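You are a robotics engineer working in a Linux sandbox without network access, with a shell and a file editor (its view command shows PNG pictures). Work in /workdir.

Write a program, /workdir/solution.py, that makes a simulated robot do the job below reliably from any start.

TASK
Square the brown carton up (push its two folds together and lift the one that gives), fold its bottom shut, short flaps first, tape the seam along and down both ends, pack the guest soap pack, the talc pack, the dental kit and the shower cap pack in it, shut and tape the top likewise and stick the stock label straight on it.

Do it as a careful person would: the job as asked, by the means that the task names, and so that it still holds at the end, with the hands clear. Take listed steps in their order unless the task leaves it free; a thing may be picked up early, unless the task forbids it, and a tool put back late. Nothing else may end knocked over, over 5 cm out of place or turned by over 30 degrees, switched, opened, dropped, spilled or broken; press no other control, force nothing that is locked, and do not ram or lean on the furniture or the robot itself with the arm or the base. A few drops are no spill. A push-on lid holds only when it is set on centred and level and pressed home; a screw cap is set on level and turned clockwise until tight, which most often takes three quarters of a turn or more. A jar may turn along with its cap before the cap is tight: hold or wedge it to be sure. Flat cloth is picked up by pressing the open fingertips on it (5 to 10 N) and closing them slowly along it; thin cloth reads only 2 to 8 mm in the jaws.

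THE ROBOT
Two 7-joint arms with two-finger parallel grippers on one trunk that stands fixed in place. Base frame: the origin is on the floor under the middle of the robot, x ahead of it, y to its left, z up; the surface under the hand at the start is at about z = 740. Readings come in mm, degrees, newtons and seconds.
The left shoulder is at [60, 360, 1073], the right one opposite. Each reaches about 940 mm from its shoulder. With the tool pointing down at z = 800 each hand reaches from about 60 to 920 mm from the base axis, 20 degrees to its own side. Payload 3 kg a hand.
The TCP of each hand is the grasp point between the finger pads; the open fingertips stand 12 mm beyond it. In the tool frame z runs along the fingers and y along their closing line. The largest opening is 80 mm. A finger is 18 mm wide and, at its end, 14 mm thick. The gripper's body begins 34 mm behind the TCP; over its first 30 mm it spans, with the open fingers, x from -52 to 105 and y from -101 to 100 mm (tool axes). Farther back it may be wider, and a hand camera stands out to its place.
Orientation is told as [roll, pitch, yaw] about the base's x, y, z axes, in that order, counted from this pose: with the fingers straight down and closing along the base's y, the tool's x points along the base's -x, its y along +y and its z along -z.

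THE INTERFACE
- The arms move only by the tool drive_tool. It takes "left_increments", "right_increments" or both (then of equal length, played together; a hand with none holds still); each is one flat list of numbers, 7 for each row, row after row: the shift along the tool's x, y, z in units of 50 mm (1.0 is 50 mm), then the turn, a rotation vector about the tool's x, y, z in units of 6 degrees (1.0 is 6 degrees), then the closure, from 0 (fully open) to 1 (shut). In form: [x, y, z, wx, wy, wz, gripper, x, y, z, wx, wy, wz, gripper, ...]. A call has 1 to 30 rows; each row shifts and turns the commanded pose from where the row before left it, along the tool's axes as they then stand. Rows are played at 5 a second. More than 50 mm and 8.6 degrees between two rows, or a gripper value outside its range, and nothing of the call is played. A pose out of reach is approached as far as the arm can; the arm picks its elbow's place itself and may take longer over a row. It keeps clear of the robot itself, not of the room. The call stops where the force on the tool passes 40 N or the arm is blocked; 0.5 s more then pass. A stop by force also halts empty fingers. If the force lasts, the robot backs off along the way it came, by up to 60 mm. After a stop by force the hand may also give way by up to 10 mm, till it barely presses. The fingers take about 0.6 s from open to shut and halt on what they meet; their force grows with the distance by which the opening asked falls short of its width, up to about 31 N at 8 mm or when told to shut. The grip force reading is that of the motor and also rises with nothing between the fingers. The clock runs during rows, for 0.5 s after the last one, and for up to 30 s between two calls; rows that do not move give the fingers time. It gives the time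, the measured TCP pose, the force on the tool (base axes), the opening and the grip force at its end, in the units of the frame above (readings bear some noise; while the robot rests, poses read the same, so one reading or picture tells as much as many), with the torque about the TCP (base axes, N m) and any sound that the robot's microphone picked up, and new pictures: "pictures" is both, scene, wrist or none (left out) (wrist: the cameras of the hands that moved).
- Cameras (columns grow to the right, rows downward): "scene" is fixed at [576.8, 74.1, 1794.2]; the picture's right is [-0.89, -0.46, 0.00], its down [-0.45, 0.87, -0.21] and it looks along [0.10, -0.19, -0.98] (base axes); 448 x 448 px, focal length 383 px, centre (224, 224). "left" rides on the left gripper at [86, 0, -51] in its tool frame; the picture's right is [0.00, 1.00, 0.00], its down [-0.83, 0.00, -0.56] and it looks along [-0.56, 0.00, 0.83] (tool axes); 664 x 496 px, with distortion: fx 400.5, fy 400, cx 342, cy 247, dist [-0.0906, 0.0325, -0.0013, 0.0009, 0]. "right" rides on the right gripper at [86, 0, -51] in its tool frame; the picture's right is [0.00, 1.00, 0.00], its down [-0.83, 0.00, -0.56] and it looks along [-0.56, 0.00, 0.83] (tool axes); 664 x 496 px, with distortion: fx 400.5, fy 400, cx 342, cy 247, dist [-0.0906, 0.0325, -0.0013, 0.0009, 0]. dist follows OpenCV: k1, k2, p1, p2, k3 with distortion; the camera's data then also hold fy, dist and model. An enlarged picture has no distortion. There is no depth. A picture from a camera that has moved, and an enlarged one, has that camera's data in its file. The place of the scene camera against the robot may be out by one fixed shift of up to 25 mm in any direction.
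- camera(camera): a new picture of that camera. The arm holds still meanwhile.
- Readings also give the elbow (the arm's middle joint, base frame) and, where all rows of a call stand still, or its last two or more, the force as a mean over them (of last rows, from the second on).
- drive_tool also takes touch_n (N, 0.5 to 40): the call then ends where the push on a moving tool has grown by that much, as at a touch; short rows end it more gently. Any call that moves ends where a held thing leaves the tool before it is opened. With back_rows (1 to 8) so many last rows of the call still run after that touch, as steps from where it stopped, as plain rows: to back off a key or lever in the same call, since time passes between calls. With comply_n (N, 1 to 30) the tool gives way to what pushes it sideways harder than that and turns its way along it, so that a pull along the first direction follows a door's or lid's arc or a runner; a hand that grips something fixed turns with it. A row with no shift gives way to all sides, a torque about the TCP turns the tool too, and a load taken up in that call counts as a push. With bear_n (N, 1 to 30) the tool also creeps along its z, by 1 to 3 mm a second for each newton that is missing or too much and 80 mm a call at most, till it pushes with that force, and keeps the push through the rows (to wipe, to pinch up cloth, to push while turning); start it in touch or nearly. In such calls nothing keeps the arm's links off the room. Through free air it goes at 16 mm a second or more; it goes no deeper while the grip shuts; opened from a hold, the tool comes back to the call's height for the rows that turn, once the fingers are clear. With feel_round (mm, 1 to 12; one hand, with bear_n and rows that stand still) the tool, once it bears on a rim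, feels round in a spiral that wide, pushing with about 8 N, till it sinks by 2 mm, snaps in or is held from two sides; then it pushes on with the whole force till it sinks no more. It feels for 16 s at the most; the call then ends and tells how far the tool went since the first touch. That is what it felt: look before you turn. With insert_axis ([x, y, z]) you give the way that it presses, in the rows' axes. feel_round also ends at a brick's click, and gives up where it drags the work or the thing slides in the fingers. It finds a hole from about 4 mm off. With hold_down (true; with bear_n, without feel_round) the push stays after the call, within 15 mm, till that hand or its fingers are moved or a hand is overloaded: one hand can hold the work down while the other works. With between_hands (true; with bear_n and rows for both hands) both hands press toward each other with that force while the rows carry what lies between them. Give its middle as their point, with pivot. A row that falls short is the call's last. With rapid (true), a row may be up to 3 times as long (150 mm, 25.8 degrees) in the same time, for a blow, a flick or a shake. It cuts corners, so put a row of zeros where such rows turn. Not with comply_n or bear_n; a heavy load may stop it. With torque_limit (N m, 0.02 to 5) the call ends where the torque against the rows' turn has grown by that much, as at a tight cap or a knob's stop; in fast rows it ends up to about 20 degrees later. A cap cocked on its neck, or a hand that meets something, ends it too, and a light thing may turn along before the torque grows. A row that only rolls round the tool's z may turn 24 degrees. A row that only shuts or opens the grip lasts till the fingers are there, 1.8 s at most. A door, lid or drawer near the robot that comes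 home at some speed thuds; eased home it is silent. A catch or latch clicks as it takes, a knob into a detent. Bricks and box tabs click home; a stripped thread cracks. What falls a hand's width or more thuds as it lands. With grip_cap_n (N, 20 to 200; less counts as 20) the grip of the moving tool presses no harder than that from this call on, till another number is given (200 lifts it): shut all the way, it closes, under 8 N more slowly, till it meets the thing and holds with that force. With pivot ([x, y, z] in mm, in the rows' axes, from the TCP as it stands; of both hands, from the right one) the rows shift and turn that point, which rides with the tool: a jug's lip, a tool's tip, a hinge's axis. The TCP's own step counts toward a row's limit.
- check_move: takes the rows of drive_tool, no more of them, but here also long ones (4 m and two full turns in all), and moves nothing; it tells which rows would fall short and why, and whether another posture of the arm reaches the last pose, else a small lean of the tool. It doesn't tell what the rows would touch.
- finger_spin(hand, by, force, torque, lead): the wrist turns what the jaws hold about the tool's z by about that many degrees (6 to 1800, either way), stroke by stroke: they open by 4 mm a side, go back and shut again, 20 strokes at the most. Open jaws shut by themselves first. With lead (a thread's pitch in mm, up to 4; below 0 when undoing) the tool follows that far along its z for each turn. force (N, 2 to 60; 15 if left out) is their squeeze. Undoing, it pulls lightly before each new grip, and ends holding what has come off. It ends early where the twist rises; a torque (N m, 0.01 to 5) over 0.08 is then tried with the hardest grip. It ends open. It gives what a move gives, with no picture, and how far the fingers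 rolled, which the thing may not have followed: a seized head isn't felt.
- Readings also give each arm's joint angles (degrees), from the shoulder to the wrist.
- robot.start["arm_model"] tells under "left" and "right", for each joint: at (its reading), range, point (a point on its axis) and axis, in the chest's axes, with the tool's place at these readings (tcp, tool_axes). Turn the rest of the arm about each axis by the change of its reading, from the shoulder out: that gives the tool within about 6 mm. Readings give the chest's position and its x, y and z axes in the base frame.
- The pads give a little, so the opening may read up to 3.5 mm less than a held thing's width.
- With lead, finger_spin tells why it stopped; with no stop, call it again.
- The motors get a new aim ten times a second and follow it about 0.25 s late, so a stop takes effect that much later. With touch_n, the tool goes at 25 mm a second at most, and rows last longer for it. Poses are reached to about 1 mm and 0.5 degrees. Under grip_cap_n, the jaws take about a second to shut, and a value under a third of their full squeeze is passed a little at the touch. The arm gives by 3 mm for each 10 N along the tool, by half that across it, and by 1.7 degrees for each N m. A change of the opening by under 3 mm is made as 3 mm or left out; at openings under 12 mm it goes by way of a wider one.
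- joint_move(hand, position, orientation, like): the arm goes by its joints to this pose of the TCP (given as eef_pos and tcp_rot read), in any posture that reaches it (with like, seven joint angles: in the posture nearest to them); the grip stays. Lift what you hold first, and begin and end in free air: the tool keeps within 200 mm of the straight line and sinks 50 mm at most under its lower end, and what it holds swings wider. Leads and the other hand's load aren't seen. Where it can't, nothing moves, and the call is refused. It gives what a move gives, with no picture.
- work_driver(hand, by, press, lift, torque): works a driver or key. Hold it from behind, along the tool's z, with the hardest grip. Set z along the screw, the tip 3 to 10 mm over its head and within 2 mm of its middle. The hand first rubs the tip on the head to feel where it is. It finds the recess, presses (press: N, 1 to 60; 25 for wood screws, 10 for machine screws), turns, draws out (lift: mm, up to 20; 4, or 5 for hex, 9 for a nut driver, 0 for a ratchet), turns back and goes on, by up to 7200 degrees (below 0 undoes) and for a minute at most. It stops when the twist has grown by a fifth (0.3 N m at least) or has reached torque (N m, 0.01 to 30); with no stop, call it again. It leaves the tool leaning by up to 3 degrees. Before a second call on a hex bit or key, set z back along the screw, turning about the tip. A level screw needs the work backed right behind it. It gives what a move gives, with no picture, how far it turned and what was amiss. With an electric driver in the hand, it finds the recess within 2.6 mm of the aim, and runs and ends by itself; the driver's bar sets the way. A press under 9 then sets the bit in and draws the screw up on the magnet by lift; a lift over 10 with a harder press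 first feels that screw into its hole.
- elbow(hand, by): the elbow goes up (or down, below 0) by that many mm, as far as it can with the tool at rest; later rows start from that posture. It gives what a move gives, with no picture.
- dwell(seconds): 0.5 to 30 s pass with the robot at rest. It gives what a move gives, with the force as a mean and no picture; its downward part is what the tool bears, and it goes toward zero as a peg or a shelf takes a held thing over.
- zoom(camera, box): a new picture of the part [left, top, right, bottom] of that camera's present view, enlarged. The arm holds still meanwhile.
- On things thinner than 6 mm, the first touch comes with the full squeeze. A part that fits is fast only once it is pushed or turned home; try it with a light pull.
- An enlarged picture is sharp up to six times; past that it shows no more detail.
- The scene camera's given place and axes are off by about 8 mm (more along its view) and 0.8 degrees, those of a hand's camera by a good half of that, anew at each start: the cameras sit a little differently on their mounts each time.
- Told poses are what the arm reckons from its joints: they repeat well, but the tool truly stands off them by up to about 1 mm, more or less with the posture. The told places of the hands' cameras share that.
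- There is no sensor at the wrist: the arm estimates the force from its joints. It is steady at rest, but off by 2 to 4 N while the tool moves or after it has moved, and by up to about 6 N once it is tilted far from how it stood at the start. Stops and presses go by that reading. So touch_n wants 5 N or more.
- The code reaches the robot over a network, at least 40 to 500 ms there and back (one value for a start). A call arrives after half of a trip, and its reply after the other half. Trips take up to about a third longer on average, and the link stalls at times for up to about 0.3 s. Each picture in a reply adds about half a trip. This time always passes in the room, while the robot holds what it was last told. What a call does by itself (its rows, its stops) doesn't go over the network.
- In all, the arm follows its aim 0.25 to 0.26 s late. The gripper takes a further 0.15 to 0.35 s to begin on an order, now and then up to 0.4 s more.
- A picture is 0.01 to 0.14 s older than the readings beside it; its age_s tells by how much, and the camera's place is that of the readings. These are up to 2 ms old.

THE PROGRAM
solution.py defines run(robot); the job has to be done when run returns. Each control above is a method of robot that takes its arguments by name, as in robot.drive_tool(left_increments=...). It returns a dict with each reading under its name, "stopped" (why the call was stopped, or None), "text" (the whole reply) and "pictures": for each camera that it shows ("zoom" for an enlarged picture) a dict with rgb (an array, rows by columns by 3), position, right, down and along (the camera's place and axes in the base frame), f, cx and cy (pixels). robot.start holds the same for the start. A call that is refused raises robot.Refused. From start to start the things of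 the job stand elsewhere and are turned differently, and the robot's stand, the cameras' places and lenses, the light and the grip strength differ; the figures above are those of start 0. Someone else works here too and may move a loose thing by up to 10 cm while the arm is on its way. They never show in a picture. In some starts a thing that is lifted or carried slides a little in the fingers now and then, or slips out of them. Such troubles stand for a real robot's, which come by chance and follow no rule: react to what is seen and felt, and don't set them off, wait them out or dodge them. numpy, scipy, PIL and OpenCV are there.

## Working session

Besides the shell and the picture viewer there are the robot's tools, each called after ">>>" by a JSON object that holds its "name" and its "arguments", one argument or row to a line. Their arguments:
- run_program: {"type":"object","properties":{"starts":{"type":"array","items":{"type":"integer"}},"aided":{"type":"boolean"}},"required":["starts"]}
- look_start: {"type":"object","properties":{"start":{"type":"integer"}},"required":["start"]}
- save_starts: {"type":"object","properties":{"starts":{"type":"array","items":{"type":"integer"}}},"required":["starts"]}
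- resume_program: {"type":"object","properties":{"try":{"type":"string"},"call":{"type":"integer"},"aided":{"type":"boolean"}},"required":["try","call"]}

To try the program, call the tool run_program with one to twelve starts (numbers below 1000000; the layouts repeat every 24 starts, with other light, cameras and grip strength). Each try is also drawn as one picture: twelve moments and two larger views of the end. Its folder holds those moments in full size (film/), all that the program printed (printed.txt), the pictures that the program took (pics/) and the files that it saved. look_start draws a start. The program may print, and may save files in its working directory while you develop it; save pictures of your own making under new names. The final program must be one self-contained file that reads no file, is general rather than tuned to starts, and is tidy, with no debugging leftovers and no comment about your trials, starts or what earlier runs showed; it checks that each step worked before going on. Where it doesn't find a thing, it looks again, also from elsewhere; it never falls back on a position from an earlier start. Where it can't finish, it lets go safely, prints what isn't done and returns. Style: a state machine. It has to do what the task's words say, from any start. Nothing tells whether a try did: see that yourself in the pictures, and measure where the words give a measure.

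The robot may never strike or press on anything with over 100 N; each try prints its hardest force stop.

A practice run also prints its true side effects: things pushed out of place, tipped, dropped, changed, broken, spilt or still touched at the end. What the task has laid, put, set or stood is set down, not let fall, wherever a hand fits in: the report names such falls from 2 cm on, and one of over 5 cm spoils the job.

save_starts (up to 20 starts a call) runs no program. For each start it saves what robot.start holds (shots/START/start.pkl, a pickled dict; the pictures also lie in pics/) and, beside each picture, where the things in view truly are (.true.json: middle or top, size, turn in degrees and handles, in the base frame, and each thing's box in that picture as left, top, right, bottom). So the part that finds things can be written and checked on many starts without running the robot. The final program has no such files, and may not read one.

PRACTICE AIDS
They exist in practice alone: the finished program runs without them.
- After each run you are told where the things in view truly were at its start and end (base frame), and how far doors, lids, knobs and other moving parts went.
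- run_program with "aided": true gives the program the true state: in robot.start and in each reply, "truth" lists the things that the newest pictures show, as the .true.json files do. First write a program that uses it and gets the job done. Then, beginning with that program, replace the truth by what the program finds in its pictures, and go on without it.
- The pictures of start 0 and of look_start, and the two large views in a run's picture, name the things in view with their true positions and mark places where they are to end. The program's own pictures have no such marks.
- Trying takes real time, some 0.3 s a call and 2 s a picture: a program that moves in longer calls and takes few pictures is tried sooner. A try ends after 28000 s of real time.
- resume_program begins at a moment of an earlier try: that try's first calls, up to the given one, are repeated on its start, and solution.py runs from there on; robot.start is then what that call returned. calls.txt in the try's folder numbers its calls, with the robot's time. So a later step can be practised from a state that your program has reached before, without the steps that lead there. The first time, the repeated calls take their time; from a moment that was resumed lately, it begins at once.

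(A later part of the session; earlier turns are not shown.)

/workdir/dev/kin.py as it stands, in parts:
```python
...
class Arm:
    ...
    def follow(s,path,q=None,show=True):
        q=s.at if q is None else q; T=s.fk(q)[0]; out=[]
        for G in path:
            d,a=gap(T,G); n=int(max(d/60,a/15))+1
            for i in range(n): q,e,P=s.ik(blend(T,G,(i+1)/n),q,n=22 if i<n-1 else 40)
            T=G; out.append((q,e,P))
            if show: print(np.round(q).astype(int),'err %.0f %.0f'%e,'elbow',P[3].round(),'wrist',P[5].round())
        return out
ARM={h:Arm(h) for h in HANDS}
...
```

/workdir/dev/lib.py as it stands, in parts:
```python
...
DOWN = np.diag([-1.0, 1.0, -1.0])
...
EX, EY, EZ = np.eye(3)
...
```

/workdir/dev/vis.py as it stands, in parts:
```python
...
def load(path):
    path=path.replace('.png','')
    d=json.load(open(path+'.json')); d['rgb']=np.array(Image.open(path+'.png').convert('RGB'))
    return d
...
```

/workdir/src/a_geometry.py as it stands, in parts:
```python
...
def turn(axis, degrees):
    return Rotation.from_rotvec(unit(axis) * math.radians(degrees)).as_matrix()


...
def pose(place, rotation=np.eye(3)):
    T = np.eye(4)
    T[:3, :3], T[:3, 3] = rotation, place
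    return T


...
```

```bash
cd /workdir/dev; for f in e8 e9 e10 e12 e13 e14 e15; do echo "#### $f"; cat $f.py; done
```

```text
#### e8
def run(robot):
    a=Arms(robot)
    c=truth(robot.start)['brown carton']
    C0=pose([*c['centre'][:2],740.],turn(EZ,c['yaw']))
    C=pose([570,-150,740.],turn(EZ,-90))
    H=lambda z: pose([60,0,z],axes(-EZ,-EY))
    a.go(right=C0@H(120),grip={'right':0})
    a.go(right=C0@H(28)); a.go(right=C0@H(17),step=4,rest=2); st(a,'press')
    a.go(right=C@H(17),step=10,spin=2,rest=2); st(a,'dragged')
    a.go(right=C@H(120),pictures='scene'); wall(a.now)
    c=truth(a.now)['brown carton']
    u=turn(EZ,c['yaw'])@EX; v=np.cross(EZ,u); O=np.array([*c['centre'][:2],740.])
    P=lambda uu,vv,z: O+uu*u+vv*v+z*EZ
    def tipL(uu,z,t=0):
        R=axes(-EZ*cos(t)+u*sin(t),-u)
        low=9*abs(R[2,0])
        p=P(uu,0,z+2*low)-R@np.array([-9,0,12.5]); return pose(p,R)
    def tipR(uu,z,t=0):
        R=axes(-EZ*cos(t)-u*sin(t),u)
        return pose(P(uu,0,z)-R@np.array([-9,0,12.5]),R)
    a.go(left=shifted(tipL(-116,1,0),[0,0,120]),right=shifted(tipR(270,1),[0,0,120]),grip={'left':.45,'right':.45})
    a.go(left=tipL(-116,1.5,0),right=tipR(270,1.5),step=25,rest=2); st(a,'down')
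    a.go(left=tipL(-110+12,1.5),right=tipR(260-13,1.5),step=4,rest=4); st(a,'squeeze')
    def both(th):
        k=np.interp(th,[0,8,25,90],[1,1,.25,.1])
        return tipL(-110+12*k,1.5,np.interp(th,[15,45],[0,27])),tipR(110+150*cos(th)-13*k+3*sin(th),1.5+150*sin(th)-np.interp(th,[0,30,90],[0,0,20]))
    last=0
    for th in [8,25,45,60,78]:
        L,R=zip(*[both(t) for t in np.linspace(last,th,8)[1:]]); last=th
        a.go(left=list(L),right=list(R),rest=2); st(a,th)
    wall(robot.camera(camera='scene'))
    a.go(left=shifted(a.aim['left'],-u*15),step=5,rest=2,pictures='scene'); st(a,'left off'); wall(a.now)
    top=lambda th,d: pose(P(-70+150*cos(th),0,5+2+150*sin(th)+12.5-d),axes(-EZ,-u))
    a.go(left=[shifted(a.aim['left'],[0,0,190]),top(78,-25)],grip={'left':.2})
    a.go(left=top(78,3),step=5,rest=2,pictures='scene'); st(a,'on top'); wall(a.now)
#### e9
def run(robot):
    a=Arms(robot)
    u=turn(EZ,-88)@EX; v=np.cross(EZ,u); O=np.array([570,-146,740.])
    P=lambda uu,vv,z: O+uu*u+vv*v+z*EZ
    R=axes(-EZ,u)
    def hook(th,d):
        return pose(P(110+150*cos(th)+4+9,0,6+150*sin(th)-34-d),R)
    st(a,'start')
    for d in [-14,-10,-6,-3,0,3,6]:
        a.go(right=hook(80,d),step=5,rest=2); st(a,d)
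    wall(robot.camera(camera='scene'))
    L0=a.aim['left']
    for th in [90,100,110,120,135,150]:
        a.go(right=[hook(t,6) for t in np.linspace(th-10,th,5)[1:]],left=shifted(L0,-u*max(0,-12+75/math.tan(math.radians(180-th))+25)+EZ*max(0,th-110)*2),step=10,rest=2,pictures='scene'); st(a,th); wall(a.now)
    for th in [135,120,105,90]:
        a.go(right=[hook(t,0) for t in np.linspace(th+15,th,5)[1:]],step=10,rest=2,pictures='scene'); st(a,th); wall(a.now)
    a.go(right=shifted(a.aim['right'],u*30+EZ*80),step=10,rest=2,pictures='scene'); wall(a.now)
    robot.dwell(seconds=20); wall(robot.camera(camera='scene'))
#### e10
def run(robot):
    a=Arms(robot)
    u=turn(EZ,-89)@EX; v=np.cross(EZ,u); O=np.array([568,-98,819.])
    def pair(O,r,d):
        x=turn(u,-r)@EZ
        return dict(left=pose(O-u*(114+12+d),axes(u,x)),right=pose(O+u*(114+12+d),axes(-u,x)))
    a.go(left=shifted(a.aim['left'],[0,20,100]),right=shifted(a.aim['right'],[0,0,10]),grip={'left':.4,'right':.4})
    a.go(**pair(O+[0,0,120],0,30)); st(a,'above')
    a.go(**pair(O,0,10),rest=2,pictures='scene'); st(a,'beside'); flaps(a.now)
    for d in (0,-2,-4):
        a.go(**pair(O,0,d),step=4,rest=2); st(a,d)
    O2=np.array([580,-170,900.])
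    a.go(**pair(O+[0,0,80],0,-4),step=15,rest=2,pictures='scene'); st(a,'lifted'); flaps(a.now)
    a.go(**pair(O2,90,-4),step=15,spin=6,rest=2,pictures='scene'); st(a,'turned'); flaps(a.now)
    for z in (872,868,866):
        O2[2]=z; a.go(**pair(O2,90,-4),step=8,rest=2); st(a,z)
    a.go(**pair(O2,90,25),step=8,rest=2,pictures='scene'); st(a,'free'); flaps(a.now)
    a.go(**pair(O2+[0,0,220],90,60),pictures='scene'); st(a,'free'); flaps(a.now)
    for t in a.now['truth']:
        if 'flap' in t['name'] or 'wall' in t['name']: print(t['name'],t['centre'],t['pivot'])
#### e12
def run(robot):
    a=Arms(robot)
    u=turn(EZ,-89)@EX; O=np.array([580,-170,913.])
    def hand(h,ang,rho,off=12):
        n=u if h=='left' else -u
        R=axes(n*sin(25)-EZ*cos(25),-np.cross(EZ,u))
        tip=np.array([0,47*np.sign(R[:,1]@n),8])
        p=O-110*n+rho*(n*sin(ang)+EZ*cos(ang))+off*(-n*cos(ang)+EZ*sin(ang))
        return pose(p-R@tip,R)
    rho=lambda t: np.interp(t,[0,60,90,135],[58,48,42,36])
    a.go(**{h:shifted(a.aim[h],[0,SIDE[h]*60,0]) for h in HANDS})
    a.go(**{h:hand(h,0,90,90) for h in HANDS},grip={'left':0,'right':0})
    a.go(**{h:hand(h,0,58,25) for h in HANDS}); st(a,'ready')
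    last=0
    for t in (0,20,45,70,90,110,125,135,145):
        a.go(**{h:[hand(h,s,rho(s)) for s in np.linspace(last,t,5)[1:]] for h in HANDS},step=10,rest=3,pictures='scene'); st(a,t); flaps(a.now); last=t
    a.go(**{h:[hand(h,s,rho(s)) for s in (120,100,80,60,40)] for h in HANDS},step=15,rest=3,pictures='scene'); st(a,'back'); flaps(a.now)
    robot.dwell(seconds=10); flaps(robot.camera(camera='scene'))
#### e13
def run(robot):
    a=Arms(robot)
    u=turn(EZ,-89)@EX; O=np.array([580,-170,913.])
    def hand(h,ang,rho,off=12):
        n=u if h=='left' else -u
        t=np.interp(ang,[135,165],[25,12])
        R=axes(n*sin(t)-EZ*cos(t),-np.cross(EZ,u))
        tip=np.array([0,47*np.sign(R[:,1]@n),8])
        p=O-110*n+rho*(n*sin(ang)+EZ*cos(ang))+off*(-n*cos(ang)+EZ*sin(ang))
        return pose(p-R@tip,R)
    rho=lambda t: np.interp(t,[0,60,90,135],[58,48,42,36])
    last=145
    for t in (155,162,170,178):
        a.go(**{h:[hand(h,s,rho(s)) for s in np.linspace(last,t,5)[1:]] for h in HANDS},step=10,rest=3,pictures='scene'); st(a,t); flaps(a.now); last=t
    a.go(**{h:[hand(h,s,rho(s)) for s in (160,140,120,100,80,60,40)] for h in HANDS},step=15,rest=3,pictures='scene'); st(a,'back'); flaps(a.now)
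    a.go(**{h:shifted(a.aim[h],[0,SIDE[h]*60,100]) for h in HANDS},pictures='both'); flaps(a.now)
#### e14
def run(robot):
    a=Arms(robot)
    C=pose([580,-170,740],turn(EZ,-89)); C2=pose([600,-170,740],turn(EZ,-180))
    H=pose([0,77,236],axes(-EZ,EX))
    a.go(left=pose([560,200,1050],DOWN),right=shifted(C@H,[0,0,70]),grip={'right':.5})
    a.go(right=C@H,step=20); a.jaws('right',0); st(a,'pinched')
    a.go(right=[blend(C,C2,s)@H for s in np.linspace(0,1,13)[1:]],rest=2); st(a,'turned')
    a.jaws('right',40); a.go(right=shifted(a.aim['right'],[0,0,70]),pictures='scene'); flaps(a.now)
    O=np.array([600,-170,917.])
    def hand(h,ang,rho,off):
        n=-EY*SIDE[h]
        R=axes(-EZ,n)
        p=O-75*n+rho*(n*sin(ang)+EZ*cos(ang))+off*(-n*cos(ang)+EZ*sin(ang))
        return pose(p-R@[0,0,6],axes(-EZ,-n))
    a.go(**{h:hand(h,0,120,-20) for h in HANDS},grip={'left':.5,'right':.5}); st(a,'above')
    a.go(**{h:hand(h,0,60,-20) for h in HANDS},step=20); st(a,'in')
    last=0
    for t in (-20,-45,-70,-90,-110):
        a.go(**{h:[hand(h,s,60,-9) for s in np.linspace(last,t,5)[1:]] for h in HANDS},step=10,rest=3,pictures='scene'); st(a,t); flaps(a.now); last=t
        if a.now['stopped']: break
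    a.go(**{h:[hand(h,s,60,-12) for s in np.linspace(last,0,8)[1:]] for h in HANDS},step=15,rest=3,pictures='scene'); st(a,'back'); flaps(a.now)
#### e15
def run(robot):
    a=Arms(robot)
    O=np.array([600,-170,917.])
    def hand(h,ang,rho,off):
        n=-EY*SIDE[h]; t=np.interp(ang,[-57,30],[40,40])
        R=axes(n*sin(t)-EZ*cos(t),-n-EZ*.5)
        p=O-75*n+rho*(n*sin(ang)+EZ*cos(ang))+off*(-n*cos(ang)+EZ*sin(ang))
        return pose(p-R@[0,0,4],R)
    a.go(**{h:[hand(h,0,130,80),hand(h,0,62,25)] for h in HANDS},grip={'left':.2,'right':.2}); st(a,'in')
    last=0
    for t in (45,88):
        a.go(**{h:[hand(h,s,np.interp(s,[0,80],[62,45]),14) for s in np.linspace(last,t,7)[1:]] for h in HANDS},step=12,rest=3,pictures='scene'); st(a,t); flaps(a.now); last=t
    def back(): a.go(**{h:[hand(h,s,50,14) for s in (70,50,30,10)] for h in HANDS},step=15,rest=2,pictures='scene'); st(a,'back'); flaps(a.now)
    back()
    a.go(**{h:[hand(h,s,45,14) for s in (30,50,70,88)] for h in HANDS},step=12,rest=2)
    robot.dwell(seconds=30); flaps(robot.camera(camera='scene'))
    back()
    a.go(**{h:shifted(a.aim[h],[0,SIDE[h]*150,80]) for h in HANDS})
    R=axes([sin(20),0,-cos(20)],-EX)
    hold=lambda z: pose(np.array([515,-170,z])-R@[0,0,9],R)
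    a.go(left=hold(1010),grip={'left':.2})
    for z,g in ((960,.25),(940,.4),(930,.5),(924,.5),(920,.5)):
        a.go(left=hold(z),grip={'left':g},step=8,rest=2,pictures='scene'); st(a,z,['left']); flaps(a.now)
```

```bash
cd /workdir/dev; for f in e22 e23 e24 e25 e28 e30 e31 e33; do echo "#### $f"; cat $f.py; done; cat vis.py last.py t_mount.py t_col.py t_geo.py
```

```text
#### e22
def run(robot):
    a=Arms(robot)
    a.grip['right']=1; a.grip['left']=0
    a.aim['right']=gun(400,900,60)
    R=axes([0,-sin(45),-cos(45)],EY)
    a.aim['left']=pose(np.array([620,-170+55,926])-R@[0,0,4],R)
    a.go(left=[shifted(a.aim['left'],[0,0,40]),shifted(a.aim['left'],[0,200,100])])
    G=pose([701,-497,769],turn(EZ,4))
    a.go(right=[gun(420,1000,60,-330),shifted(G@H,[0,0,250])])
    a.go(right=[shifted(G@H,[0,0,30])])
    a.go(right=shifted(G@H,[0,0,0]),step=6,rest=2); st(a,'down')
    a.jaws('right',56); a.go(right=shifted(G@H,[0,0,250]),pictures='scene'); flaps(a.now); names(a.now)
    C=np.array([599,-170,859.])
    def hands(half,roll,lift=0):
        return {h:pose(C+[0,SIDE[h]*(half+12),lift],turn(EY,roll)@axes([0,-SIDE[h],0],-EZ)) for h in HANDS}
    g={h:1-60/80 for h in HANDS}
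    a.go(**hands(140,90,150),grip=g); st(a,'side')
    a.go(**hands(140,0,100)); st(a,'side')
    a.go(**hands(110,0,0),step=20,rest=2); st(a,'near')
    for w in (84,80,77,75):
        a.go(**hands(w,0),step=6,rest=2); st(a,f'w {w}')
    a.go(**hands(75,0,90),step=15,rest=2,pictures='scene'); st(a,'up'); flaps(a.now)
    for r in (60,120,180):
        a.go(**hands(75,r,90),spin=5,rest=2); st(a,f'roll {r}')
    a.go(**hands(75,180,-45),step=15,rest=2,pictures='scene'); st(a,'low'); flaps(a.now)
    for z in (-52,-56,-59):
        a.go(**hands(75,180,z),step=4,rest=2); st(a,f'z {z}')
    a.go(**hands(100,180,-57),step=8)
    a.go(**hands(140,180,100),pictures='scene'); flaps(a.now)
#### e23
def splay(a,C,half,hinge,to):
    def hand(h,ang,rho,off):
        n=EY*SIDE[h]; t=18
        R=axes(-n*sin(t)-EZ*cos(t),n)
        p=np.array([*C,hinge])+half*n+rho*(n*sin(ang)+EZ*cos(ang))+off*(-n*cos(ang)+EZ*sin(ang))
        return pose(p-R@[0,0,5],R)
    g={h:.3 for h in HANDS}
    a.go(**{h:hand(h,0,150,0) for h in HANDS},grip=g)
    a.go(**{h:[hand(h,0,100,22),hand(h,0,62,22)] for h in HANDS},step=20); st(a,'in')
    last=0
    for t in to:
        a.go(**{h:[hand(h,s,60,11) for s in np.linspace(last,t,6)[1:]] for h in HANDS},step=12,rest=2,pictures='scene'); st(a,t); flaps(a.now); last=t
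    a.go(**{h:[hand(h,s,62,16) for s in np.linspace(last,15,6)[1:]]+[hand(h,15,150,16)] for h in HANDS},step=20)
    a.go(**{h:shifted(a.aim[h],[0,SIDE[h]*150,30]) for h in HANDS},pictures='scene'); flaps(a.now)
def run(robot):
    a=Arms(robot)
    a.go(**{h:shifted(a.aim[h],[0,0,120]) for h in HANDS})
    splay(a,(602,-171),77,842.5,(40,75))
    C=pose([602,-171,740]); C2=pose([580,-150,740],turn(EZ,90))
    H=pose([-112,0,175-12],axes(-EZ,EY))
    a.go(left=pose([560,200,1050],DOWN),right=shifted(C@H,[0,0,70]),grip={'right':.5})
    a.go(right=C@H,step=20); a.jaws('right',0); st(a,'pinched')
    a.go(right=[blend(C,C2,s)@H for s in np.linspace(0,1,13)[1:]],rest=2); st(a,'turned')
    a.jaws('right',40); a.go(right=shifted(a.aim['right'],[0,0,90]),pictures='scene'); flaps(a.now)
    splay(a,(580,-150),112,839,(40,75))
    a.go(right=pose([500,-500,1050],DOWN),left=pose([450,150,1000],axes(-EZ,EX)))
    a.go(right=camera_pose([450,-260,1090],[450,150,1090],[0,0,-1]),pictures='both')
    for t in a.now['truth']: print(t['name'],t['centre'],t.get('yaw'),t.get('now'))
#### e24
SZ={'guest soap pack':(84,54,32),'talc pack':(88,48,34),'dental kit':(125,36,28),'shower cap pack':(70,50,28)}
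def packs(r): print('     ',[(t['name'][:6],t['centre'],t['yaw'],t['tilt']) for t in r['truth'] if t['name'] in SZ])
def run(robot):
    a=Arms(robot)
    a.go(right=pose([500,-550,1050],DOWN))
    where={'guest soap pack':(646,119,22),'talc pack':(512,132,-113),'dental kit':(556,240,-16),'shower cap pack':(693,293,89)}
    K=pose([581,-151,740],turn(EZ,-2))
    P=22
    lean=axes([sin(P),0,-cos(P)],EX)
    for name,s,roll,z in (('talc pack',45,25,55),('guest soap pack',-5,0,44),('shower cap pack',0,0,68),('dental kit',0,0,96)):
        x,y,yaw=where[name]; yaw=(yaw+90+30)%180-90-30
        L,W,Ht=SZ[name]
        G=pose([x,y,740+Ht-1],turn(EZ,yaw)@lean)
        a.go(left=shifted(G,[0,0,130]),grip={'left':1-min(80,W+24)/80})
        a.go(left=G,step=25); a.jaws('left',0); st(a,name,['left'])
        D=K@pose([8,s,z],turn(EX,roll)@lean)
        a.go(left=[shifted(G,[0,0,220]),K@pose([8,s/2,225],turn(EX,roll)@lean),K@pose([8,s,z+50],turn(EX,roll)@lean)]); st(a,'over',['left'])
        a.go(left=D,step=8,rest=2); st(a,'down',['left'])
        a.jaws('left',W+8); st(a,'open',['left'])
        a.go(left=[shifted(D,[0,0,50]),shifted(D,[0,0,180])],step=20)
        a.go(left=shifted(a.aim['left'],[-30,250,30]),pictures='scene'); flaps(a.now); packs(a.now)
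#### e25
def run(robot):
    a=Arms(robot)
    K=pose([582,-151,740],turn(EZ,-2))
    P=22
    lean=axes([sin(P),0,-cos(P)],EX)
    name,s,roll,z='dental kit',0,0,92
    x,y,yaw=556,240,164
    L,W,Ht=SZ[name]
    G=pose([x,y,740+Ht-1],turn(EZ,yaw)@lean)
    a.go(left=shifted(G,[0,0,130]),grip={'left':1-min(80,W+24)/80})
    a.go(left=G,step=25); a.jaws('left',0); st(a,name,['left']); print(a.now['left_joint angles'])
    D=K@pose([8,s,z],turn(EX,roll)@lean)
    a.go(left=[shifted(G,[0,0,220]),K@pose([8,s/2,225],turn(EX,roll)@lean),K@pose([8,s,z+50],turn(EX,roll)@lean)]); st(a,'over',['left'])
    a.go(left=D,step=8,rest=2); st(a,'down',['left']); print(a.now['left_joint angles'])
    a.jaws('left',W+8); st(a,'open',['left'])
    a.go(left=[shifted(D,[0,0,50]),shifted(D,[0,0,180])],step=20)
    a.go(left=pose([580,100,1020],DOWN),pictures='scene'); flaps(a.now); packs(a.now)
    short(a,[582,-151,839],-40,(0,90,120,130,138))
    C=pose([582,-151,740],turn(EZ,-2)); C2=pose([600,-170,740],turn(EZ,90))
    d=np.array([-sin(37),0,cos(37)])
    H=pose(np.array([-77,0,102.5])+64*d,axes(-d,EY))
    a.go(left=pose([560,200,1050],DOWN),right=shifted(C@H,70*d+[0,0,30]),grip={'right':.5})
    a.go(right=[shifted(C@H,50*d),C@H],step=20); a.jaws('right',0); st(a,'pinched')
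    a.go(right=[blend(C,C2,s)@H for s in np.linspace(0,1,13)[1:]],rest=2); st(a,'turned')
    a.jaws('right',40); a.go(right=a.aim['right']@pose([0,0,-70]),pictures='scene'); flaps(a.now)
    long(a,[600,-170,843],-40,(0,30,60,88))
    R=axes([sin(20),0,-cos(20)],-EX)
    hold=lambda z: pose(np.array([515,-170,z])-R@[0,0,9],R)
    a.go(left=hold(940),grip={'left':.2})
    for z,g in ((888,.25),(868,.4),(858,.5),(852,.5),(848,.5)):
        a.go(left=hold(z),grip={'left':g},step=8,rest=2,pictures='scene'); st(a,z,['left']); flaps(a.now)
#### e28
def run(robot):
    a=Arms(robot)
    a.go(**{h:shifted(a.aim[h],[0,SIDE[h]*60,130]) for h in HANDS})
    r=robot.joint_move(hand='left',position=[620,200,1020],orientation=[0,0,0],like=[15,10,0,115,0,55,15]); a.now=r; a.aim['left']=a.at('left'); print(r['time_s'],r['left_joint angles'])
    a.go(right=pose([600,-480,1020],DOWN))
    C=pose([582,-151,740],turn(EZ,-2)); C2=pose([600,-170,740],turn(EZ,-90))
    d=np.array([-sin(27),0,cos(27)])
    H=pose(np.array([-77,0,102.5])+64*d,axes(-d,EY))
    a.go(left=shifted(C@H,70*d+[0,0,30]),grip={'left':.3})
    a.go(left=[shifted(C@H,50*d),C@H],step=20); a.jaws('left',0); st(a,'pinched'); print(a.now['left_joint angles'])
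    a.go(left=[blend(C,C2,s)@H for s in np.linspace(0,1,13)[1:]],rest=2,pictures='scene'); st(a,'turned'); flaps(a.now); print(a.now['left_joint angles'])
    a.jaws('left',56); a.go(left=a.aim['left']@pose([0,0,-70]),pictures='scene'); flaps(a.now)
    long(a,[600,-170,843],-40,(0,30,60,88))
    R=axes([sin(20),0,-cos(20)],-EX)
    hold=lambda z: pose(np.array([515,-170,z])-R@[0,0,9],R)
    a.go(left=hold(940),grip={'left':.2})
    for z,g in ((888,.25),(868,.4),(858,.5),(852,.5),(848,.5)):
        a.go(left=hold(z),grip={'left':g},step=8,rest=2,pictures='scene'); st(a,z,['left']); flaps(a.now)
    c=truth(a.now)['brown carton']['centre']; tape(a,pose([713,-503,769],turn(EZ,5)),c[0],c[1]-77,846.5)
#### e30
def lab(r):
    for t in r.get('truth',[]):
        if 'stock' in t['name']: print('     ',t['name'],t['centre'],t['size'],t['yaw'],t['tilt'],t['foot_top_z'])
def run(robot):
    a=Arms(robot)
    a.go(left=pose([620,200,1020],DOWN))
    a.go(right=pose([600,-450,1020],DOWN))
    F=pose([818,93,815],turn(EZ,29))
    P=42
    R=axes([cos(P),0,-sin(P)],EY)
    a.go(left=F@pose([-120,0,70],R),grip={'left':.55})
    a.go(left=F@pose([-80,0,4],R),step=20)
    a.go(left=F@pose([-52,0,4],R),step=8,rest=2); st(a,'at',['left'])
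    a.go(left=F@pose([-44,0,14],R),step=3,rest=2,grip={'left':.8},pictures='wrist'); st(a,'half',['left']); lab(a.now)
    a.go(left=F@pose([-40,0,19],R),step=3,rest=2); st(a,'up',['left'])
    a.jaws('left',0,pictures='wrist'); st(a,'shut',['left']); lab(a.now)
    for x,z in ((-36,30),(-28,45),(-15,65),(0,85),(0,110),(-30,140)):
        a.go(left=F@pose([x,0,z],R),step=6,rest=2,pictures='wrist'); st(a,f'{x} {z}',['left']); lab(a.now)
#### e31
def lab(r):
    for t in r.get('truth',[]):
        if 'stock' in t['name']: print('     ',t['name'],t['centre'],t['size'],t['yaw'],t['tilt'],t['foot_top_z'])
def run(robot):
    a=Arms(robot); a.grip['left']=1
    F=pose([601,-164,846.5],turn(EZ,-1))@pose([0,37,0])
    P=42
    R=axes([cos(P),0,-sin(P)],EY)
    a.go(left=F@pose([-5,0,130],R)); print(a.now['left_joint angles'])
    for x,z in ((-5,82),(-12,70),(-22,55),(-31,38),(-38,23)):
        a.go(left=F@pose([x,0,z],R),step=5,rest=2,pictures='wrist'); st(a,f'{x} {z}',['left']); lab(a.now)
    print(a.now['left_joint angles'])
    a.go(left=F@pose([-35,0,26.5],R),grip={'left':1-9/80},rest=3,pictures='wrist'); st(a,'open',['left']); lab(a.now)
    a.go(left=F@pose([-50,0,26.5],R),step=3,rest=2,pictures='wrist'); st(a,'back',['left']); lab(a.now)
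    a.go(left=F@pose([-85,0,30],R),step=5,rest=2,pictures='wrist'); st(a,'back',['left']); lab(a.now)
#### e33
def heard(r): return str(r.get('heard',''))
def run(robot):
    a=Arms(robot); a.grip['left']=.5; a.grip['right']=1
    cx,cy,Z=601,-164,845
    g=lambda x,z,p: gun(cx+x,Z+z,p,cy)
    a.go(right=g(130,-48,90),step=3,rest=2); tq(a,'free')
    a.go(right=g(115,-48,90),step=3,rest=2); tq(a,'on')
    a.go(right=g(115,-20,90),step=4,rest=1); tq(a,'wall')
    a.go(right=[g(134,-18,90),g(134,8,90),g(122,20,85),g(104,20,80)],step=6,rest=2); tq(a,'over')
    for z in (12,9,7):
        a.go(right=g(104,z,80),step=3,rest=2); tq(a,f'z {z}')
    a.go(right=g(31,7,80),step=8,rest=2); tq(a,'top')
    R=axes([0,-sin(45),-cos(45)],EY)
    side=lambda z: pose(np.array([cx+21,cy+55,Z+z])-R@[0,0,4],R)
    a.go(left=[shifted(a.aim['left'],[-10,0,40]),shifted(a.aim['left'],[-10,150,80]),shifted(side(39),[0,40,20]),side(24)],grip={'left':0})
    a.go(left=side(5),step=5,rest=2); tq(a,'left on')
    for x,z,p in ((-19,7,75),(-60,6.5,65),(-102,6,55)):
        a.go(right=g(x,z,p),step=8,spin=3,rest=2); tq(a,f'top {x}')
    a.go(right=[g(-106,19,48),g(-124,17,38),g(-135,2,33),g(-135,-21,33)],step=6,spin=3,rest=2); tq(a,'rim')
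    for x in (-127,-123,-120):
        a.go(right=g(x,-21,33),step=3,rest=2); tq(a,f'x {x}')
    a.go(right=g(x,-52,33),step=4,rest=2); tq(a,'down')
    for p in (40,44,48,52):
        r=a.go(right=g(x,-52,p),spin=2,rest=2); tq(a,f'psi {p}')
        if 'snap' in heard(r): break
    a.go(right=g(-160,-52,p),step=8,rest=2); tq(a,'away'); print(a.now['right_joint angles'])
    a.go(left=[shifted(a.aim['left'],[0,0,40]),shifted(a.aim['left'],[0,200,100])])
    G=pose([713,-503,769],turn(EZ,5))
    a.go(right=[g(-170,60,60),shifted(g(-170,100,60),[0,-160,0]),shifted(G@H,[0,0,250])])
    a.go(right=[shifted(G@H,[0,0,30])])
    a.go(right=shifted(G@H,[0,0,0]),step=6,rest=2); st(a,'down')
    a.jaws('right',56); a.go(right=shifted(G@H,[0,0,250]),pictures='scene'); flaps(a.now); names(a.now)
    a.go(left=pose([620,200,1020],DOWN))
    a.go(right=pose([450,-165,930],DOWN),pictures='wrist')
    a.go(right=[pose([600,-300,1000],turn(EZ,-90)@DOWN),pose([750,-165,930],turn(EZ,-180)@DOWN)],pictures='wrist')
import json, numpy as np, cv2, sys
from PIL import Image
def load(path):
    path=path.replace('.png','')
    d=json.load(open(path+'.json')); d['rgb']=np.array(Image.open(path+'.png').convert('RGB'))
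    return d
def project(c,P):
    P=np.asarray(P,float)-np.array(c['position'])
    x,y,z=P@np.array(c['right']),P@np.array(c['down']),P@np.array(c['along'])
    x,y=x/z,y/z
    if c.get('dist') is not None:
        k1,k2,p1,p2,k3=c['dist']; r=x*x+y*y; g=1+r*(k1+r*(k2+r*k3))
        x,y=x*g+2*p1*x*y+p2*(r+2*x*x), y*g+p1*(r+2*y*y)+2*p2*x*y
    return np.stack([c['f']*x+c['cx'],c.get('fy',c['f'])*y+c['cy']],-1)
def rect(c,o,u,v,ur,vr,s=3,grid=10):
    us=np.arange(ur[0]*s,ur[1]*s)/s; vs=np.arange(vr[1]*s,vr[0]*s,-1)/s
    U,V=np.meshgrid(us,vs)
    P=np.array(o)+U[...,None]*np.array(u)+V[...,None]*np.array(v)
    q=(project(c,P)-0.5).astype(np.float32)
    im=cv2.remap(c['rgb'],q[...,0],q[...,1],cv2.INTER_CUBIC)
    ov=im.copy()
    for a in range(int(np.ceil(ur[0]/grid))*grid,ur[1],grid):
        x=int((a-ur[0])*s); cv2.line(ov,(x,0),(x,im.shape[0]),(0,255,255) if a%(5*grid) else (255,0,0),1)
    for a in range(int(np.ceil(vr[0]/grid))*grid,vr[1],grid):
        y=int((vr[1]-a)*s); cv2.line(ov,(0,y),(im.shape[1],y),(0,255,255) if a%(5*grid) else (255,0,0),1)
    im=cv2.addWeighted(im,.75,ov,.25,0)
    for a in range(int(np.ceil(ur[0]/grid/2))*grid*2,ur[1],grid*2): cv2.putText(im,str(a),(int((a-ur[0])*s)-8,10),0,.35,(255,255,0))
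    for a in range(int(np.ceil(vr[0]/grid/2))*grid*2,vr[1],grid*2): cv2.putText(im,str(a),(0,int((vr[1]-a)*s)+4),0,.35,(255,255,0))
    return im
def tile(ims,cols):
    h=max(i.shape[0] for i in ims); w=max(i.shape[1] for i in ims)
    rows=(len(ims)+cols-1)//cols; M=np.zeros((rows*h,cols*w,3),np.uint8)
    for k,i in enumerate(ims): M[k//cols*h:k//cols*h+i.shape[0],k%cols*w:k%cols*w+i.shape[1]]=i
    return M
def save(im,p): Image.fromarray(im).save(p)
# usage: last.py run n cols [crop l t r b scale for scene]
from vis import *
import glob,sys
run=sorted(glob.glob(f'/workdir/runs/{sys.argv[1]}*'))[-1]; n=int(sys.argv[2]); cols=int(sys.argv[3])
fs=sorted(glob.glob(run+'/pics/*.png'),key=lambda f:(int(f.split('/')[-1].split('_')[0]),f))[-n:]
ims=[]
for f in fs:
    c=load(f); im=c['rgb']
    if 'scene' in f:
        if len(sys.argv)>4:
            l,t,r,b=map(int,sys.argv[4:8]); im=im[t:b,l:r]
        s=496/im.shape[0]; im=cv2.resize(im,None,fx=s,fy=s,interpolation=cv2.INTER_CUBIC)
    else:
        g=im.astype(float); g=g/np.percentile(g.reshape(-1,3),97,axis=0)*230; im=g.clip(0,255).astype(np.uint8)
    im=np.ascontiguousarray(im); cv2.putText(im,f.split('/')[-1][:-4],(3,12),0,.45,(255,255,0)); ims.append(im)
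save(tile(ims,cols),'/workdir/dev/m1.png')
import sys,pickle,time; sys.path.insert(0,'/workdir/dev')
exec(open('/workdir/src/a_geometry.py').read()+open('/workdir/src/b_view.py').read())
np.set_printoptions(precision=2,suppress=True,linewidth=200)
P={(s,h):pickle.load(open(f'/workdir/shots/{s}/start.pkl','rb'))['pictures'][h] for s in range(24) for h in HANDS}
if __name__=='__main__':
    c=P[0,'left']; print(c.keys())
    K=np.array([[c['f'],0,c['cx']],[0,c['fy'],c['cy']],[0,0,1]])
    L=[(175,365),(131,364.5),(102,422),(130,464.5),(166,464.5)]; R=[(504,364.5),(546.5,364),(576.5,422.5),(547.5,464.5),(511.5,464.5)]
    for pts in (L,R):
        for (u,v),x in zip(pts,(9,9,9,-9,-9)):
            a,b=cv2.undistortPoints(np.array([[[u,v]]],float),K,np.array(c['dist']))[0,0]
            r=np.array([a,b,1])@CAMERA_AXES; print(CAMERA_AT+r*(x-86)/r[0])
    t=time.time(); out=[]
    for k in list(P)[:6]:
        M,sc=find_mount([P[k]]); print(k,M[:3,3],round(yaw_of(M),2),round(float(sc),2))
    print(time.time()-t)
from t_mount import *
import json
Ms=pickle.load(open('mounts.pkl','rb'))
def truth(s):
    T={}
    for f in ('scene','left','right'):
        d=json.load(open(f'/workdir/shots/{s}/pics/000_{f}.true.json'))
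        for t in (d if isinstance(d,list) else d['things']): T[t['name']]=t
    return T
if __name__=='__main__':
  rows={}
  for (s,h),p in P.items():
    v=View(p,Ms[s,h]); T=truth(s)
    tone=v.tone.reshape(-1,3); ch=np.c_[tone[:,0]-tone[:,1],tone[:,2]-tone[:,1],tone[:,1]]
    br=ch[:,2]>np.percentile(ch[:,2],55); tab=np.median(ch[br],0)
    rows.setdefault('table',[]).append([*tab,s+(h=='right')*.5])
    def col(t,pts,name):
        X=apply(pose(t['centre'],turn(EZ,t['yaw'])),pts); px=v.project(X)[None]
        ok=v.sample(v.clear,px)[0]>.99
        if ok.mean()<.6: return
        c=v.sample(v.tone,px)[0][ok]; c=np.c_[c[:,0]-c[:,1],c[:,2]-c[:,1],c[:,1]]-tab
        rows.setdefault(name,[]).append([*np.median(c,0),s+(h=='right')*.5])
    r=np.linspace(-.4,.4,9)
    for n,t in T.items():
        if n.endswith(('pack','kit')): col(t,grid(r,r,[.5])*t['size'],n)
        if n=='brown carton': col(t,grid(r*200,r*200,[8]),n)
        if n=='stock label': col(t,grid(r*70,r*100,[0]),n); col(t,grid([-50,50],r*60+30,[0]),'feeder')
        if n=='blue tape gun':
            col(t,grid(r*100-90,[-17.5],[17]),'handle'); a=np.arange(0,360,20); col(t,np.c_[44.5+48*cos(a),10.5+48*sin(a),a*0+24],'roll'); col(t,np.c_[44.5+25*cos(a),10.5+25*sin(a),a*0+24],'hub')
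  for n,r in rows.items():
    r=np.array(r); print(n,len(r)); 
    for q in (0,10,50,90,100): print('    ',q,np.percentile(r[:,:3],q,axis=0))
    print('     6L',r[r[:,3]==6][:,:3])
from t_col import *
from vis import load, tile, save
def rectv(v,F,ur,vr,s=3,grid_=10,gain=1.3):
    us=np.arange(ur[0]*s,ur[1]*s)/s; vs=np.arange(vr[1]*s,vr[0]*s,-1)/s
    U,V=np.meshgrid(us,vs); q=v.project(apply(F,np.stack([U,V,0*U],-1))).astype(np.float32)
    im=cv2.convertScaleAbs(cv2.remap(v.rgb,q,None,cv2.INTER_CUBIC),alpha=gain); ov=im.copy()
    for a in range(int(np.ceil(ur[0]/grid_))*grid_,ur[1],grid_):
        x=int((a-ur[0])*s); cv2.line(ov,(x,0),(x,im.shape[0]),(0,255,255) if a%(5*grid_) else (255,0,0),1)
    for a in range(int(np.ceil(vr[0]/grid_))*grid_,vr[1],grid_):
        y=int((vr[1]-a)*s); cv2.line(ov,(0,y),(im.shape[1],y),(0,255,255) if a%(5*grid_) else (255,0,0),1)
    im=cv2.addWeighted(im,.8,ov,.2,0)
    for a in range(int(np.ceil(ur[0]/grid_/2))*grid_*2,ur[1],grid_*2): cv2.putText(im,str(a),(int((a-ur[0])*s)-8,10),0,.35,(255,0,0))
    for a in range(int(np.ceil(vr[0]/grid_/2))*grid_*2,vr[1],grid_*2): cv2.putText(im,str(a),(0,int((vr[1]-a)*s)+4),0,.35,(255,0,0))
    return im
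if __name__=='__main__':
    c=load('/workdir/runs/043_start6/pics/322_right'); v=View(c,Ms[6,'right'],56); print(Ms[6,'right'][:3,3],Ms[6,'left'][:3,3])
    G=pose([713,-503,740],turn(EZ,5))
    i1=rectv(v,raised(G,53),(-130,170),(-80,80),s=2.5)
    c=load('/workdir/runs/039_start6/pics/359_left'); v=View(c,Ms[6,'left'],80)
    i2=rectv(v,pose([818,93,815],turn(EZ,29)),(-90,100),(-80,80),s=2.5,gain=1)
    T=truth(4); t=T['brown carton']; v=View(P[4,'right'],Ms[4,'right'])
    i3=rectv(v,pose([*t['centre'][:2],751],turn(EZ,t['yaw'])),(-130,280),(-140,140),s=1.8)
    T=truth(11); t=T['brown carton']; v=View(P[11,'right'],Ms[11,'right'])
    i4=rectv(v,pose([*t['centre'][:2],751],turn(EZ,t['yaw'])),(-130,280),(-140,140),s=1.8)
    save(tile([i1,i2,i3,i4],2),'m1.png')
```

View /workdir/start0/pics/000_scene.png

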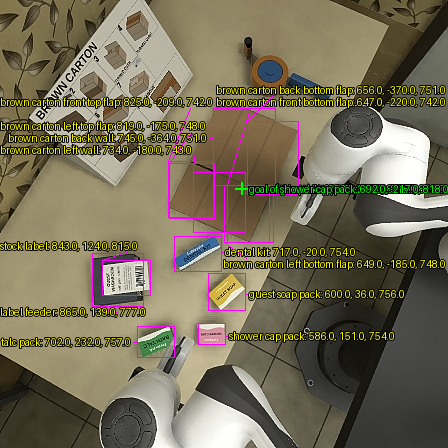

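```bash
cd /workdir/dev; cat lay.py; python3 lay.py | head -40; cat kin.py; python3 -c "
import json
d=json.load(open('/workdir/shots/0/pics/000_scene.true.json'))
for t in (d if isinstance(d,list) else d['things']): print({k:v for k,v in t.items()})
" | cut -c1-420
```

```text
import json,glob,numpy as np
def things(s):
    seen={}
    for f in sorted(glob.glob(f'/workdir/shots/{s}/pics/*.true.json')):
        d=json.load(open(f))
        for t in (d if isinstance(d,list) else d.get('things',d)): seen[t['name']]=t
    return seen
if __name__=='__main__':
    for s in range(24):
        T=things(s); o=f'{s:2d}'
        for n in ['brown carton','blue tape gun','label feeder','stock label','guest soap pack','talc pack','dental kit','shower cap pack']:
            t=T.get(n); o+=' | '+('%4d %4d %4d'%(*t['centre'][:2],t['yaw']) if t else ' '*14)
        print(o)
 0 |  736 -215  -87 |                |  865  139  -56 |  843  124  -56 |  600   36 -112 |  702  232   49 |  717  -20 -122 |  586  151   29
 1 |  696 -190  -93 |                |  771   50  -90 |  745   50  -90 |  490   92   52 |  725  215   79 |  612  -33 -179 |  544  216 -146
 2 |  545 -319  -92 |                |  801  -62  -74 |  776  -69  -74 |  515  -61   32 |  500  142  104 |  645 -127   42 |  588   38   99
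 3 |  648 -176  -56 |                |  882  103  -93 |  856  104  -93 |  745  182 -166 |  808  293 -146 |  602   67  -31 |  612  180   70
 4 |  510 -219  -82 |  590 -583    3 |                |  719  -51 -127 |  460  -29   89 |  662   80   75 |  489   94 -167 |  530  218  -41
 5 |  690 -199  -75 |                |  862   45  -67 |  839   35  -67 |  602  -15  -75 |  665  276  142 |  676   85   -8 |  560  112  180
 6 |  594  -94  -78 |  701 -497    4 |                |  818   93  -61 |  638  109   29 |  518  127 -121 |  556  240  -16 |  693  293   89
 7 |  720 -225  -90 |                |  871    0  -90 |  845    0  -90 |  597   54  110 |  730  175  174 |  731  -37   31 |  564  163  -40
 8 |  720 -225  -90 |                |                |  845    0  -90 |  591   10   14 |  849  150 -114 |  690   10  -93 |  732  177   44
 9 |  658 -192  -72 |                |                |  877   26  -94 |  776  188   74 |  631  105 -171 |  675    0  168 |  671  190  153
10 |  661 -234  -55 |                |  890   -9  -92 |  864   -8  -92 |  592  -32  -85 |  775  177 -136 |  729   -5 -152 |  671  158   59
11 |  670 -225  -90 |                |  821    0  -90 |  795    0  -90 |  571  -33  -84 |  740  181  -57 |  597  138   81 |  510  119    9
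12 |  649 -259  -53 |                |                |  838  -17  -82 |  628  -17   15 |  771  229 -144 |  752   30   83 |  597   79   -2
13 |  710 -209  -76 |                |  794   40  -95 |  768   42  -95 |  509  207  -33 |  645  209 -112 |  650   11 -108 |  761  169  -52
14 |  617 -159 -109 |                |  824   46  -65 |  801   35  -65 |  512  101 -105 |  754  230   79 |  659   90   25 |  613  194   -9
15 |  620 -314  -94 |                |  841    7 -114 |  818   18 -114 |  531 -100  155 |  699   97  -67 |  698 -131   23 |  603  108  -85
16 |  479 -172 -107 |                |  674   55  -84 |  648   53  -84 |  416   75   44 |  543  147  -74 |  680 -105  -58 |  638  232   30
17 |  720 -225  -90 |                |                |  845    0  -90 |  572  -44  -19 |  729  181  -66 |  731   20  164 |  583  140 -135
18 |  724 -234 -102 |                |                |  903  -31  -93 |  649  -10 -104 |  741  210   88 |  776   35  141 |  620  119 -102
19 |  545 -194  -71 |                |  780   32  -81 |  754   28  -81 |  622   -1   99 |  735  225  133 |  596  188  -63 |  482  180  100
20 |  690 -149 -117 |  646 -539    8 |  754   91 -108 |  729   99 -108 |  507   98 -127 |  501  -32 -139 |  759  226  -10 |  574  252   63
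21 |  648 -271  -92 |                |  895  -57 -109 |  871  -49 -109 |  769  -43  -90 |  607   -4 -115 |  686  -65  -86 |  582  106   54
22 |  670  -75  -90 |  684 -486   10 |                |  795  150  -90 |  564  201 -179 |  767  280 -146 |  708  109   79 |  610  302   86
23 |  720 -125  -90 |                |  871  100  -90 |  845  100  -90 |  731  327  -89 |  596  298 -110 |  747  103  120 |  646  192  102
import pickle, numpy as np, sys
sys.path.insert(0,'/workdir/dev')
from lib import *
_d=pickle.load(open('/workdir/shots/0/start.pkl','rb'))
CH=np.array(_d['chest position'])
class Arm:
    def __init__(s,h):
        m=_d['arm_model'][h]; s.at=np.array(m['at']); s.rng=np.array(m['range']); s.pt=np.array(m['point'])+CH; s.ax=np.array([unit(a) for a in m['axis']])
        U,_,V=np.linalg.svd(np.array(m['tool_axes']).T); s.T0=pose(np.array(m['tcp'])+CH,U@V)
    def fk(s,q):
        T=np.eye(4); P=[];A=[]
        for i in range(7):
            P.append(apply(T,s.pt[i])); A.append(T[:3,:3]@s.ax[i])
            R=turn(s.ax[i],q[i]-s.at[i]); T=T@pose(s.pt[i]-R@s.pt[i],R)
        return T@s.T0,np.array(P),np.array(A)
    def ik(s,G,q,n=60,null=0.05):
        q=np.array(q,float); mid=s.rng.mean(1); half=(s.rng[:,1]-s.rng[:,0])/2
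        for it in range(n):
            T,P,A=s.fk(q)
            e=np.r_[(G[:3,3]-T[:3,3])/300,Rot.from_matrix(G[:3,:3]@T[:3,:3].T).as_rotvec()]
            J=np.r_[np.cross(A,T[:3,3]-P).T/300,A.T]
            Ji=J.T@np.linalg.inv(J@J.T+1e-3*np.eye(6))
            if np.linalg.norm(e)>.3: e*=.3/np.linalg.norm(e)
            g=-((q-mid)/half)**3
            dq=Ji@e+(null if it<n-15 else 0)*(np.eye(7)-np.linalg.pinv(J)@J)@g
            q=np.clip(q+np.degrees(dq),s.rng[:,0],s.rng[:,1]); q[3]=max(q[3],28)
        T,P,A=s.fk(q)
        return q,gap(T,G),P
    def follow(s,path,q=None,show=True):
        q=s.at if q is None else q; T=s.fk(q)[0]; out=[]
        for G in path:
            d,a=gap(T,G); n=int(max(d/60,a/15))+1
            for i in range(n): q,e,P=s.ik(blend(T,G,(i+1)/n),q,n=22 if i<n-1 else 40)
            T=G; out.append((q,e,P))
            if show: print(np.round(q).astype(int),'err %.0f %.0f'%e,'elbow',P[3].round(),'wrist',P[5].round())
        return out
ARM={h:Arm(h) for h in HANDS}
if __name__=='__main__':
    np.set_printoptions(suppress=True,linewidth=200)
    for h,sg in (('left',1),('right',-1)):
        for x in (450,550,650,750):
            print(h,x)
            ARM[h].follow([pose([x,sg*110,820],axes([0,-sg,0],[-np.sin(r),0,np.cos(r)])) for r in np.radians([90,45,0,-45,-90,0,90,135,180])])
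{'name': 'brown carton', 'centre': [736.0, -215.0, 742.0], 'size': [220.0, 101.0, 4.0], 'yaw': -87.0, 'tilt': 0, 'foot_top_z': [740.0, 743.0]}
{'name': 'guest soap pack', 'centre': [600.0, 36.0, 756.0], 'size': [84.0, 54.0, 32.0], 'yaw': -112.0, 'tilt': 0, 'foot_top_z': [740.0, 772.0], 'box': [208, 273, 245, 310]}
{'name': 'brown carton inside', 'top': [692.0, -217.0, 818.0], 'size': [208.0, 138.0], 'yaw': -87.0}
{'name': 'talc pack', 'centre': [702.0, 232.0, 757.0], 'size': [88.0, 48.0, 34.0], 'yaw': 49.0, 'tilt': 0, 'foot_top_z': [740.0, 774.0], 'box': [137, 326, 174, 357]}
{'name': 'dental kit', 'centre': [717.0, -20.0, 754.0], 'size': [125.0, 36.0, 28.0], 'yaw': -122.0, 'tilt': 0, 'foot_top_z': [740.0, 768.0], 'box': [174, 236, 221, 271]}
{'name': 'shower cap pack', 'centre': [586.0, 151.0, 754.0], 'size': [70.0, 50.0, 28.0], 'yaw': 29.0, 'tilt': 0, 'foot_top_z': [740.0, 768.0], 'box': [198, 323, 225, 344]}
{'name': 'stock label', 'centre': [843.0, 124.0, 815.0], 'size': [76.0, 114.0, 0.0], 'yaw': -56.0, 'tilt': 0, 'foot_top_z': [814.0, 816.0], 'box': [102, 260, 150, 295]}
{'name': 'brown carton left bottom flap', 'centre': [649.0, -185.0, 748.0], 'handles': [[621.0, -210.0, 749.0]], 'moves': 'turns', 'axis': [0.06, -1.0, 0.03], 'pivot': [687.0, -182.0, 748.0], 'now': 0.0, 'shut_open': [90.0, 0.0], 'box': [224, 185, 269, 242]}
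{'name': 'brown carton front bottom flap', 'centre': [647.0, -220.0, 742.0], 'handles': [[616.0, -186.0, 742.0]], 'moves': 'turns', 'axis': [-0.06, 1.0, 0.0], 'pivot': [686.0, -218.0, 742.0], 'now': 0.0, 'shut_open': [90.0, 0.0], 'box': [227, 185, 273, 242]}
{'name': 'brown carton back bottom flap', 'centre': [656.0, -370.0, 751.0], 'handles': [[629.0, -407.0, 751.0]], 'moves': 'turns', 'axis': [0.06, -1.0, 0.0], 'pivot': [694.0, -367.0, 751.0], 'now': 0.0, 'shut_open': [90.0, 0.0], 'box': [247, 121, 298, 194]}
{'name': 'brown carton left wall', 'centre': [734.0, -180.0, 748.0], 'moves': 'turns', 'axis': [-1.0, -0.06, 0.0], 'pivot': [738.0, -254.0, 749.0], 'now': 2.0, 'shut_open': [90.0, 0.0], 'box': [193, 172, 245, 232]}
{'name': 'brown carton right bottom flap', 'centre': [662.0, -404.0, 744.0], 'handles': [[631.0, -382.0, 744.0]], 'moves': 'turns', 'axis': [-0.06, 1.0, -0.03], 'pivot': [700.0, -402.0, 744.0], 'now': -0.0, 'shut_open': [90.0, 0.0]}
{'name': 'brown carton back wall', 'centre': [745.0, -364.0, 751.0], 'moves': 'turns', 'axis': [-1.0, -0.06, 0.0], 'pivot': [752.0, -474.0, 749.0], 'now': 178.0, 'shut_open': [90.0, 0.0], 'box': [213, 108, 275, 185]}
{'name': 'label feeder', 'centre': [865.0, 139.0, 777.0], 'size': [120.0, 118.0, 75.0], 'yaw': -56.0, 'tilt': 0, 'foot_top_z': [740.0, 815.0], 'box': [92, 253, 143, 306]}
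{'name': 'brown carton left top flap', 'centre': [819.0, -175.0, 748.0], 'handles': [[849.0, -173.0, 748.0]], 'moves': 'turns', 'axis': [-0.06, 1.0, -0.03], 'pivot': [781.0, -177.0, 748.0], 'now': 0.0, 'shut_open': [90.0, 0.0], 'box': [169, 163, 214, 218]}
{'name': 'brown carton front top flap', 'centre': [825.0, -209.0, 742.0], 'handles': [[855.0, -208.0, 742.0]], 'moves': 'turns', 'axis': [0.06, -1.0, 0.0], 'pivot': [787.0, -212.0, 742.0], 'now': 0.0, 'shut_open': [90.0, 0.0], 'box': [168, 161, 213, 217]}
```

```bash
cd /workdir/dev; cat > /tmp/k1.py <<'E'
from kin import *
np.set_printoptions(suppress=True,linewidth=200)
for h,ys in (('left',(250,0)),('right',(-300,-560))):
    print(h, ARM[h].rng.T)
    for x,z,t in ((430,1130,0),(430,1130,10),(480,1130,-8),(400,1100,0)):
        print(x,z,t)
        ARM[h].follow([pose([x,y,z],turn(EY,-t)@DOWN) for y in ys])
E
PYTHONPATH=. python3 /tmp/k1.py; python3 - <<'E'
import pickle,numpy as np
for s in range(24):
    d=pickle.load(open(f'/workdir/shots/{s}/start.pkl','rb')); print(s,d['left_eef_pos'],d['right_eef_pos'],d['chest position'],d['left_opening'])
E
grep -h -A6 "check_move" /workdir/runs/*/calls.txt | head -20
```

```text
0 [624.6, 254.6, 1023.8] [533.6, -238.4, 1005.0] [0.0, -0.1, 1073.1] 80.2
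1 [602.1, 225.8, 1082.0] [473.1, -238.4, 980.1] [-0.1, -0.0, 1073.0] 80.0
2 [651.5, 125.3, 1075.6] [473.9, -431.2, 994.3] [0.1, -0.0, 1073.0] 80.0
3 [627.4, 255.9, 1021.1] [479.8, -206.1, 978.4] [-0.2, -0.2, 1073.0] 80.1
4 [626.9, 212.2, 984.7] [483.2, -332.7, 977.9] [0.1, -0.0, 1073.1] 80.1
5 [536.7, 197.6, 1008.4] [527.3, -285.4, 1024.9] [-0.1, 0.1, 1073.1] 80.0
6 [598.0, 278.0, 1062.6] [542.8, -196.0, 977.0] [-0.0, 0.0, 1072.8] 80.0
7 [626.8, 253.9, 982.0] [481.3, -222.4, 1035.7] [0.1, 0.1, 1073.1] 79.9
8 [563.8, 227.7, 1084.2] [544.9, -258.8, 1081.6] [-0.0, 0.1, 1072.8] 80.2
9 [511.6, 132.3, 997.7] [464.3, -255.4, 983.3] [-0.2, 0.0, 1073.2] 80.1
10 [604.9, 129.6, 1001.9] [473.9, -314.2, 1062.5] [-0.0, 0.1, 1073.1] 80.0
11 [551.4, 210.4, 999.1] [449.1, -299.1, 1079.1] [0.1, -0.0, 1073.1] 79.9
12 [518.6, 150.3, 1074.0] [511.9, -285.1, 999.1] [0.1, -0.1, 1073.0] 80.0
13 [463.1, 225.1, 1045.1] [576.6, -226.5, 1013.9] [0.0, 0.2, 1072.9] 80.0
14 [628.6, 211.5, 1071.5] [595.4, -274.5, 1063.7] [-0.1, 0.1, 1073.1] 80.1
15 [584.1, 41.2, 1086.2] [483.3, -315.7, 1070.6] [0.0, -0.1, 1073.1] 80.0
16 [546.1, 153.2, 1050.3] [510.7, -295.2, 1037.9] [-0.0, 0.1, 1073.0] 80.2
17 [498.2, 151.8, 1014.9] [531.8, -275.7, 1066.5] [0.1, 0.2, 1072.9] 80.0
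18 [561.2, 133.9, 1009.4] [526.7, -327.2, 1032.6] [0.0, -0.0, 1072.9] 79.9
19 [491.1, 169.6, 1015.9] [478.0, -268.4, 977.7] [0.1, 0.1, 1073.1] 80.0
20 [549.3, 264.3, 1062.1] [504.7, -265.4, 1055.5] [-0.0, 0.1, 1072.9] 80.0
21 [647.7, 159.3, 1036.1] [515.0, -404.8, 995.5] [0.0, -0.1, 1073.1] 80.1
22 [574.5, 331.7, 1038.8] [597.5, -217.1, 1044.0] [0.0, -0.0, 1073.1] 80.0
23 [528.4, 218.7, 1016.0] [548.2, -257.4, 1068.3] [-0.0, 0.1, 1072.9] 79.9
38 73.5 s check_moveTraceback (most recent call last):
  File "/tmp/k1.py", line 1, in <module>
    from kin import *
  File "/workdir/dev/kin.py", line 3, in <module>
    from lib import *
  File "/workdir/dev/lib.py", line 3, in <module>
    import cv2
ModuleNotFoundError: No module named 'cv2'
```

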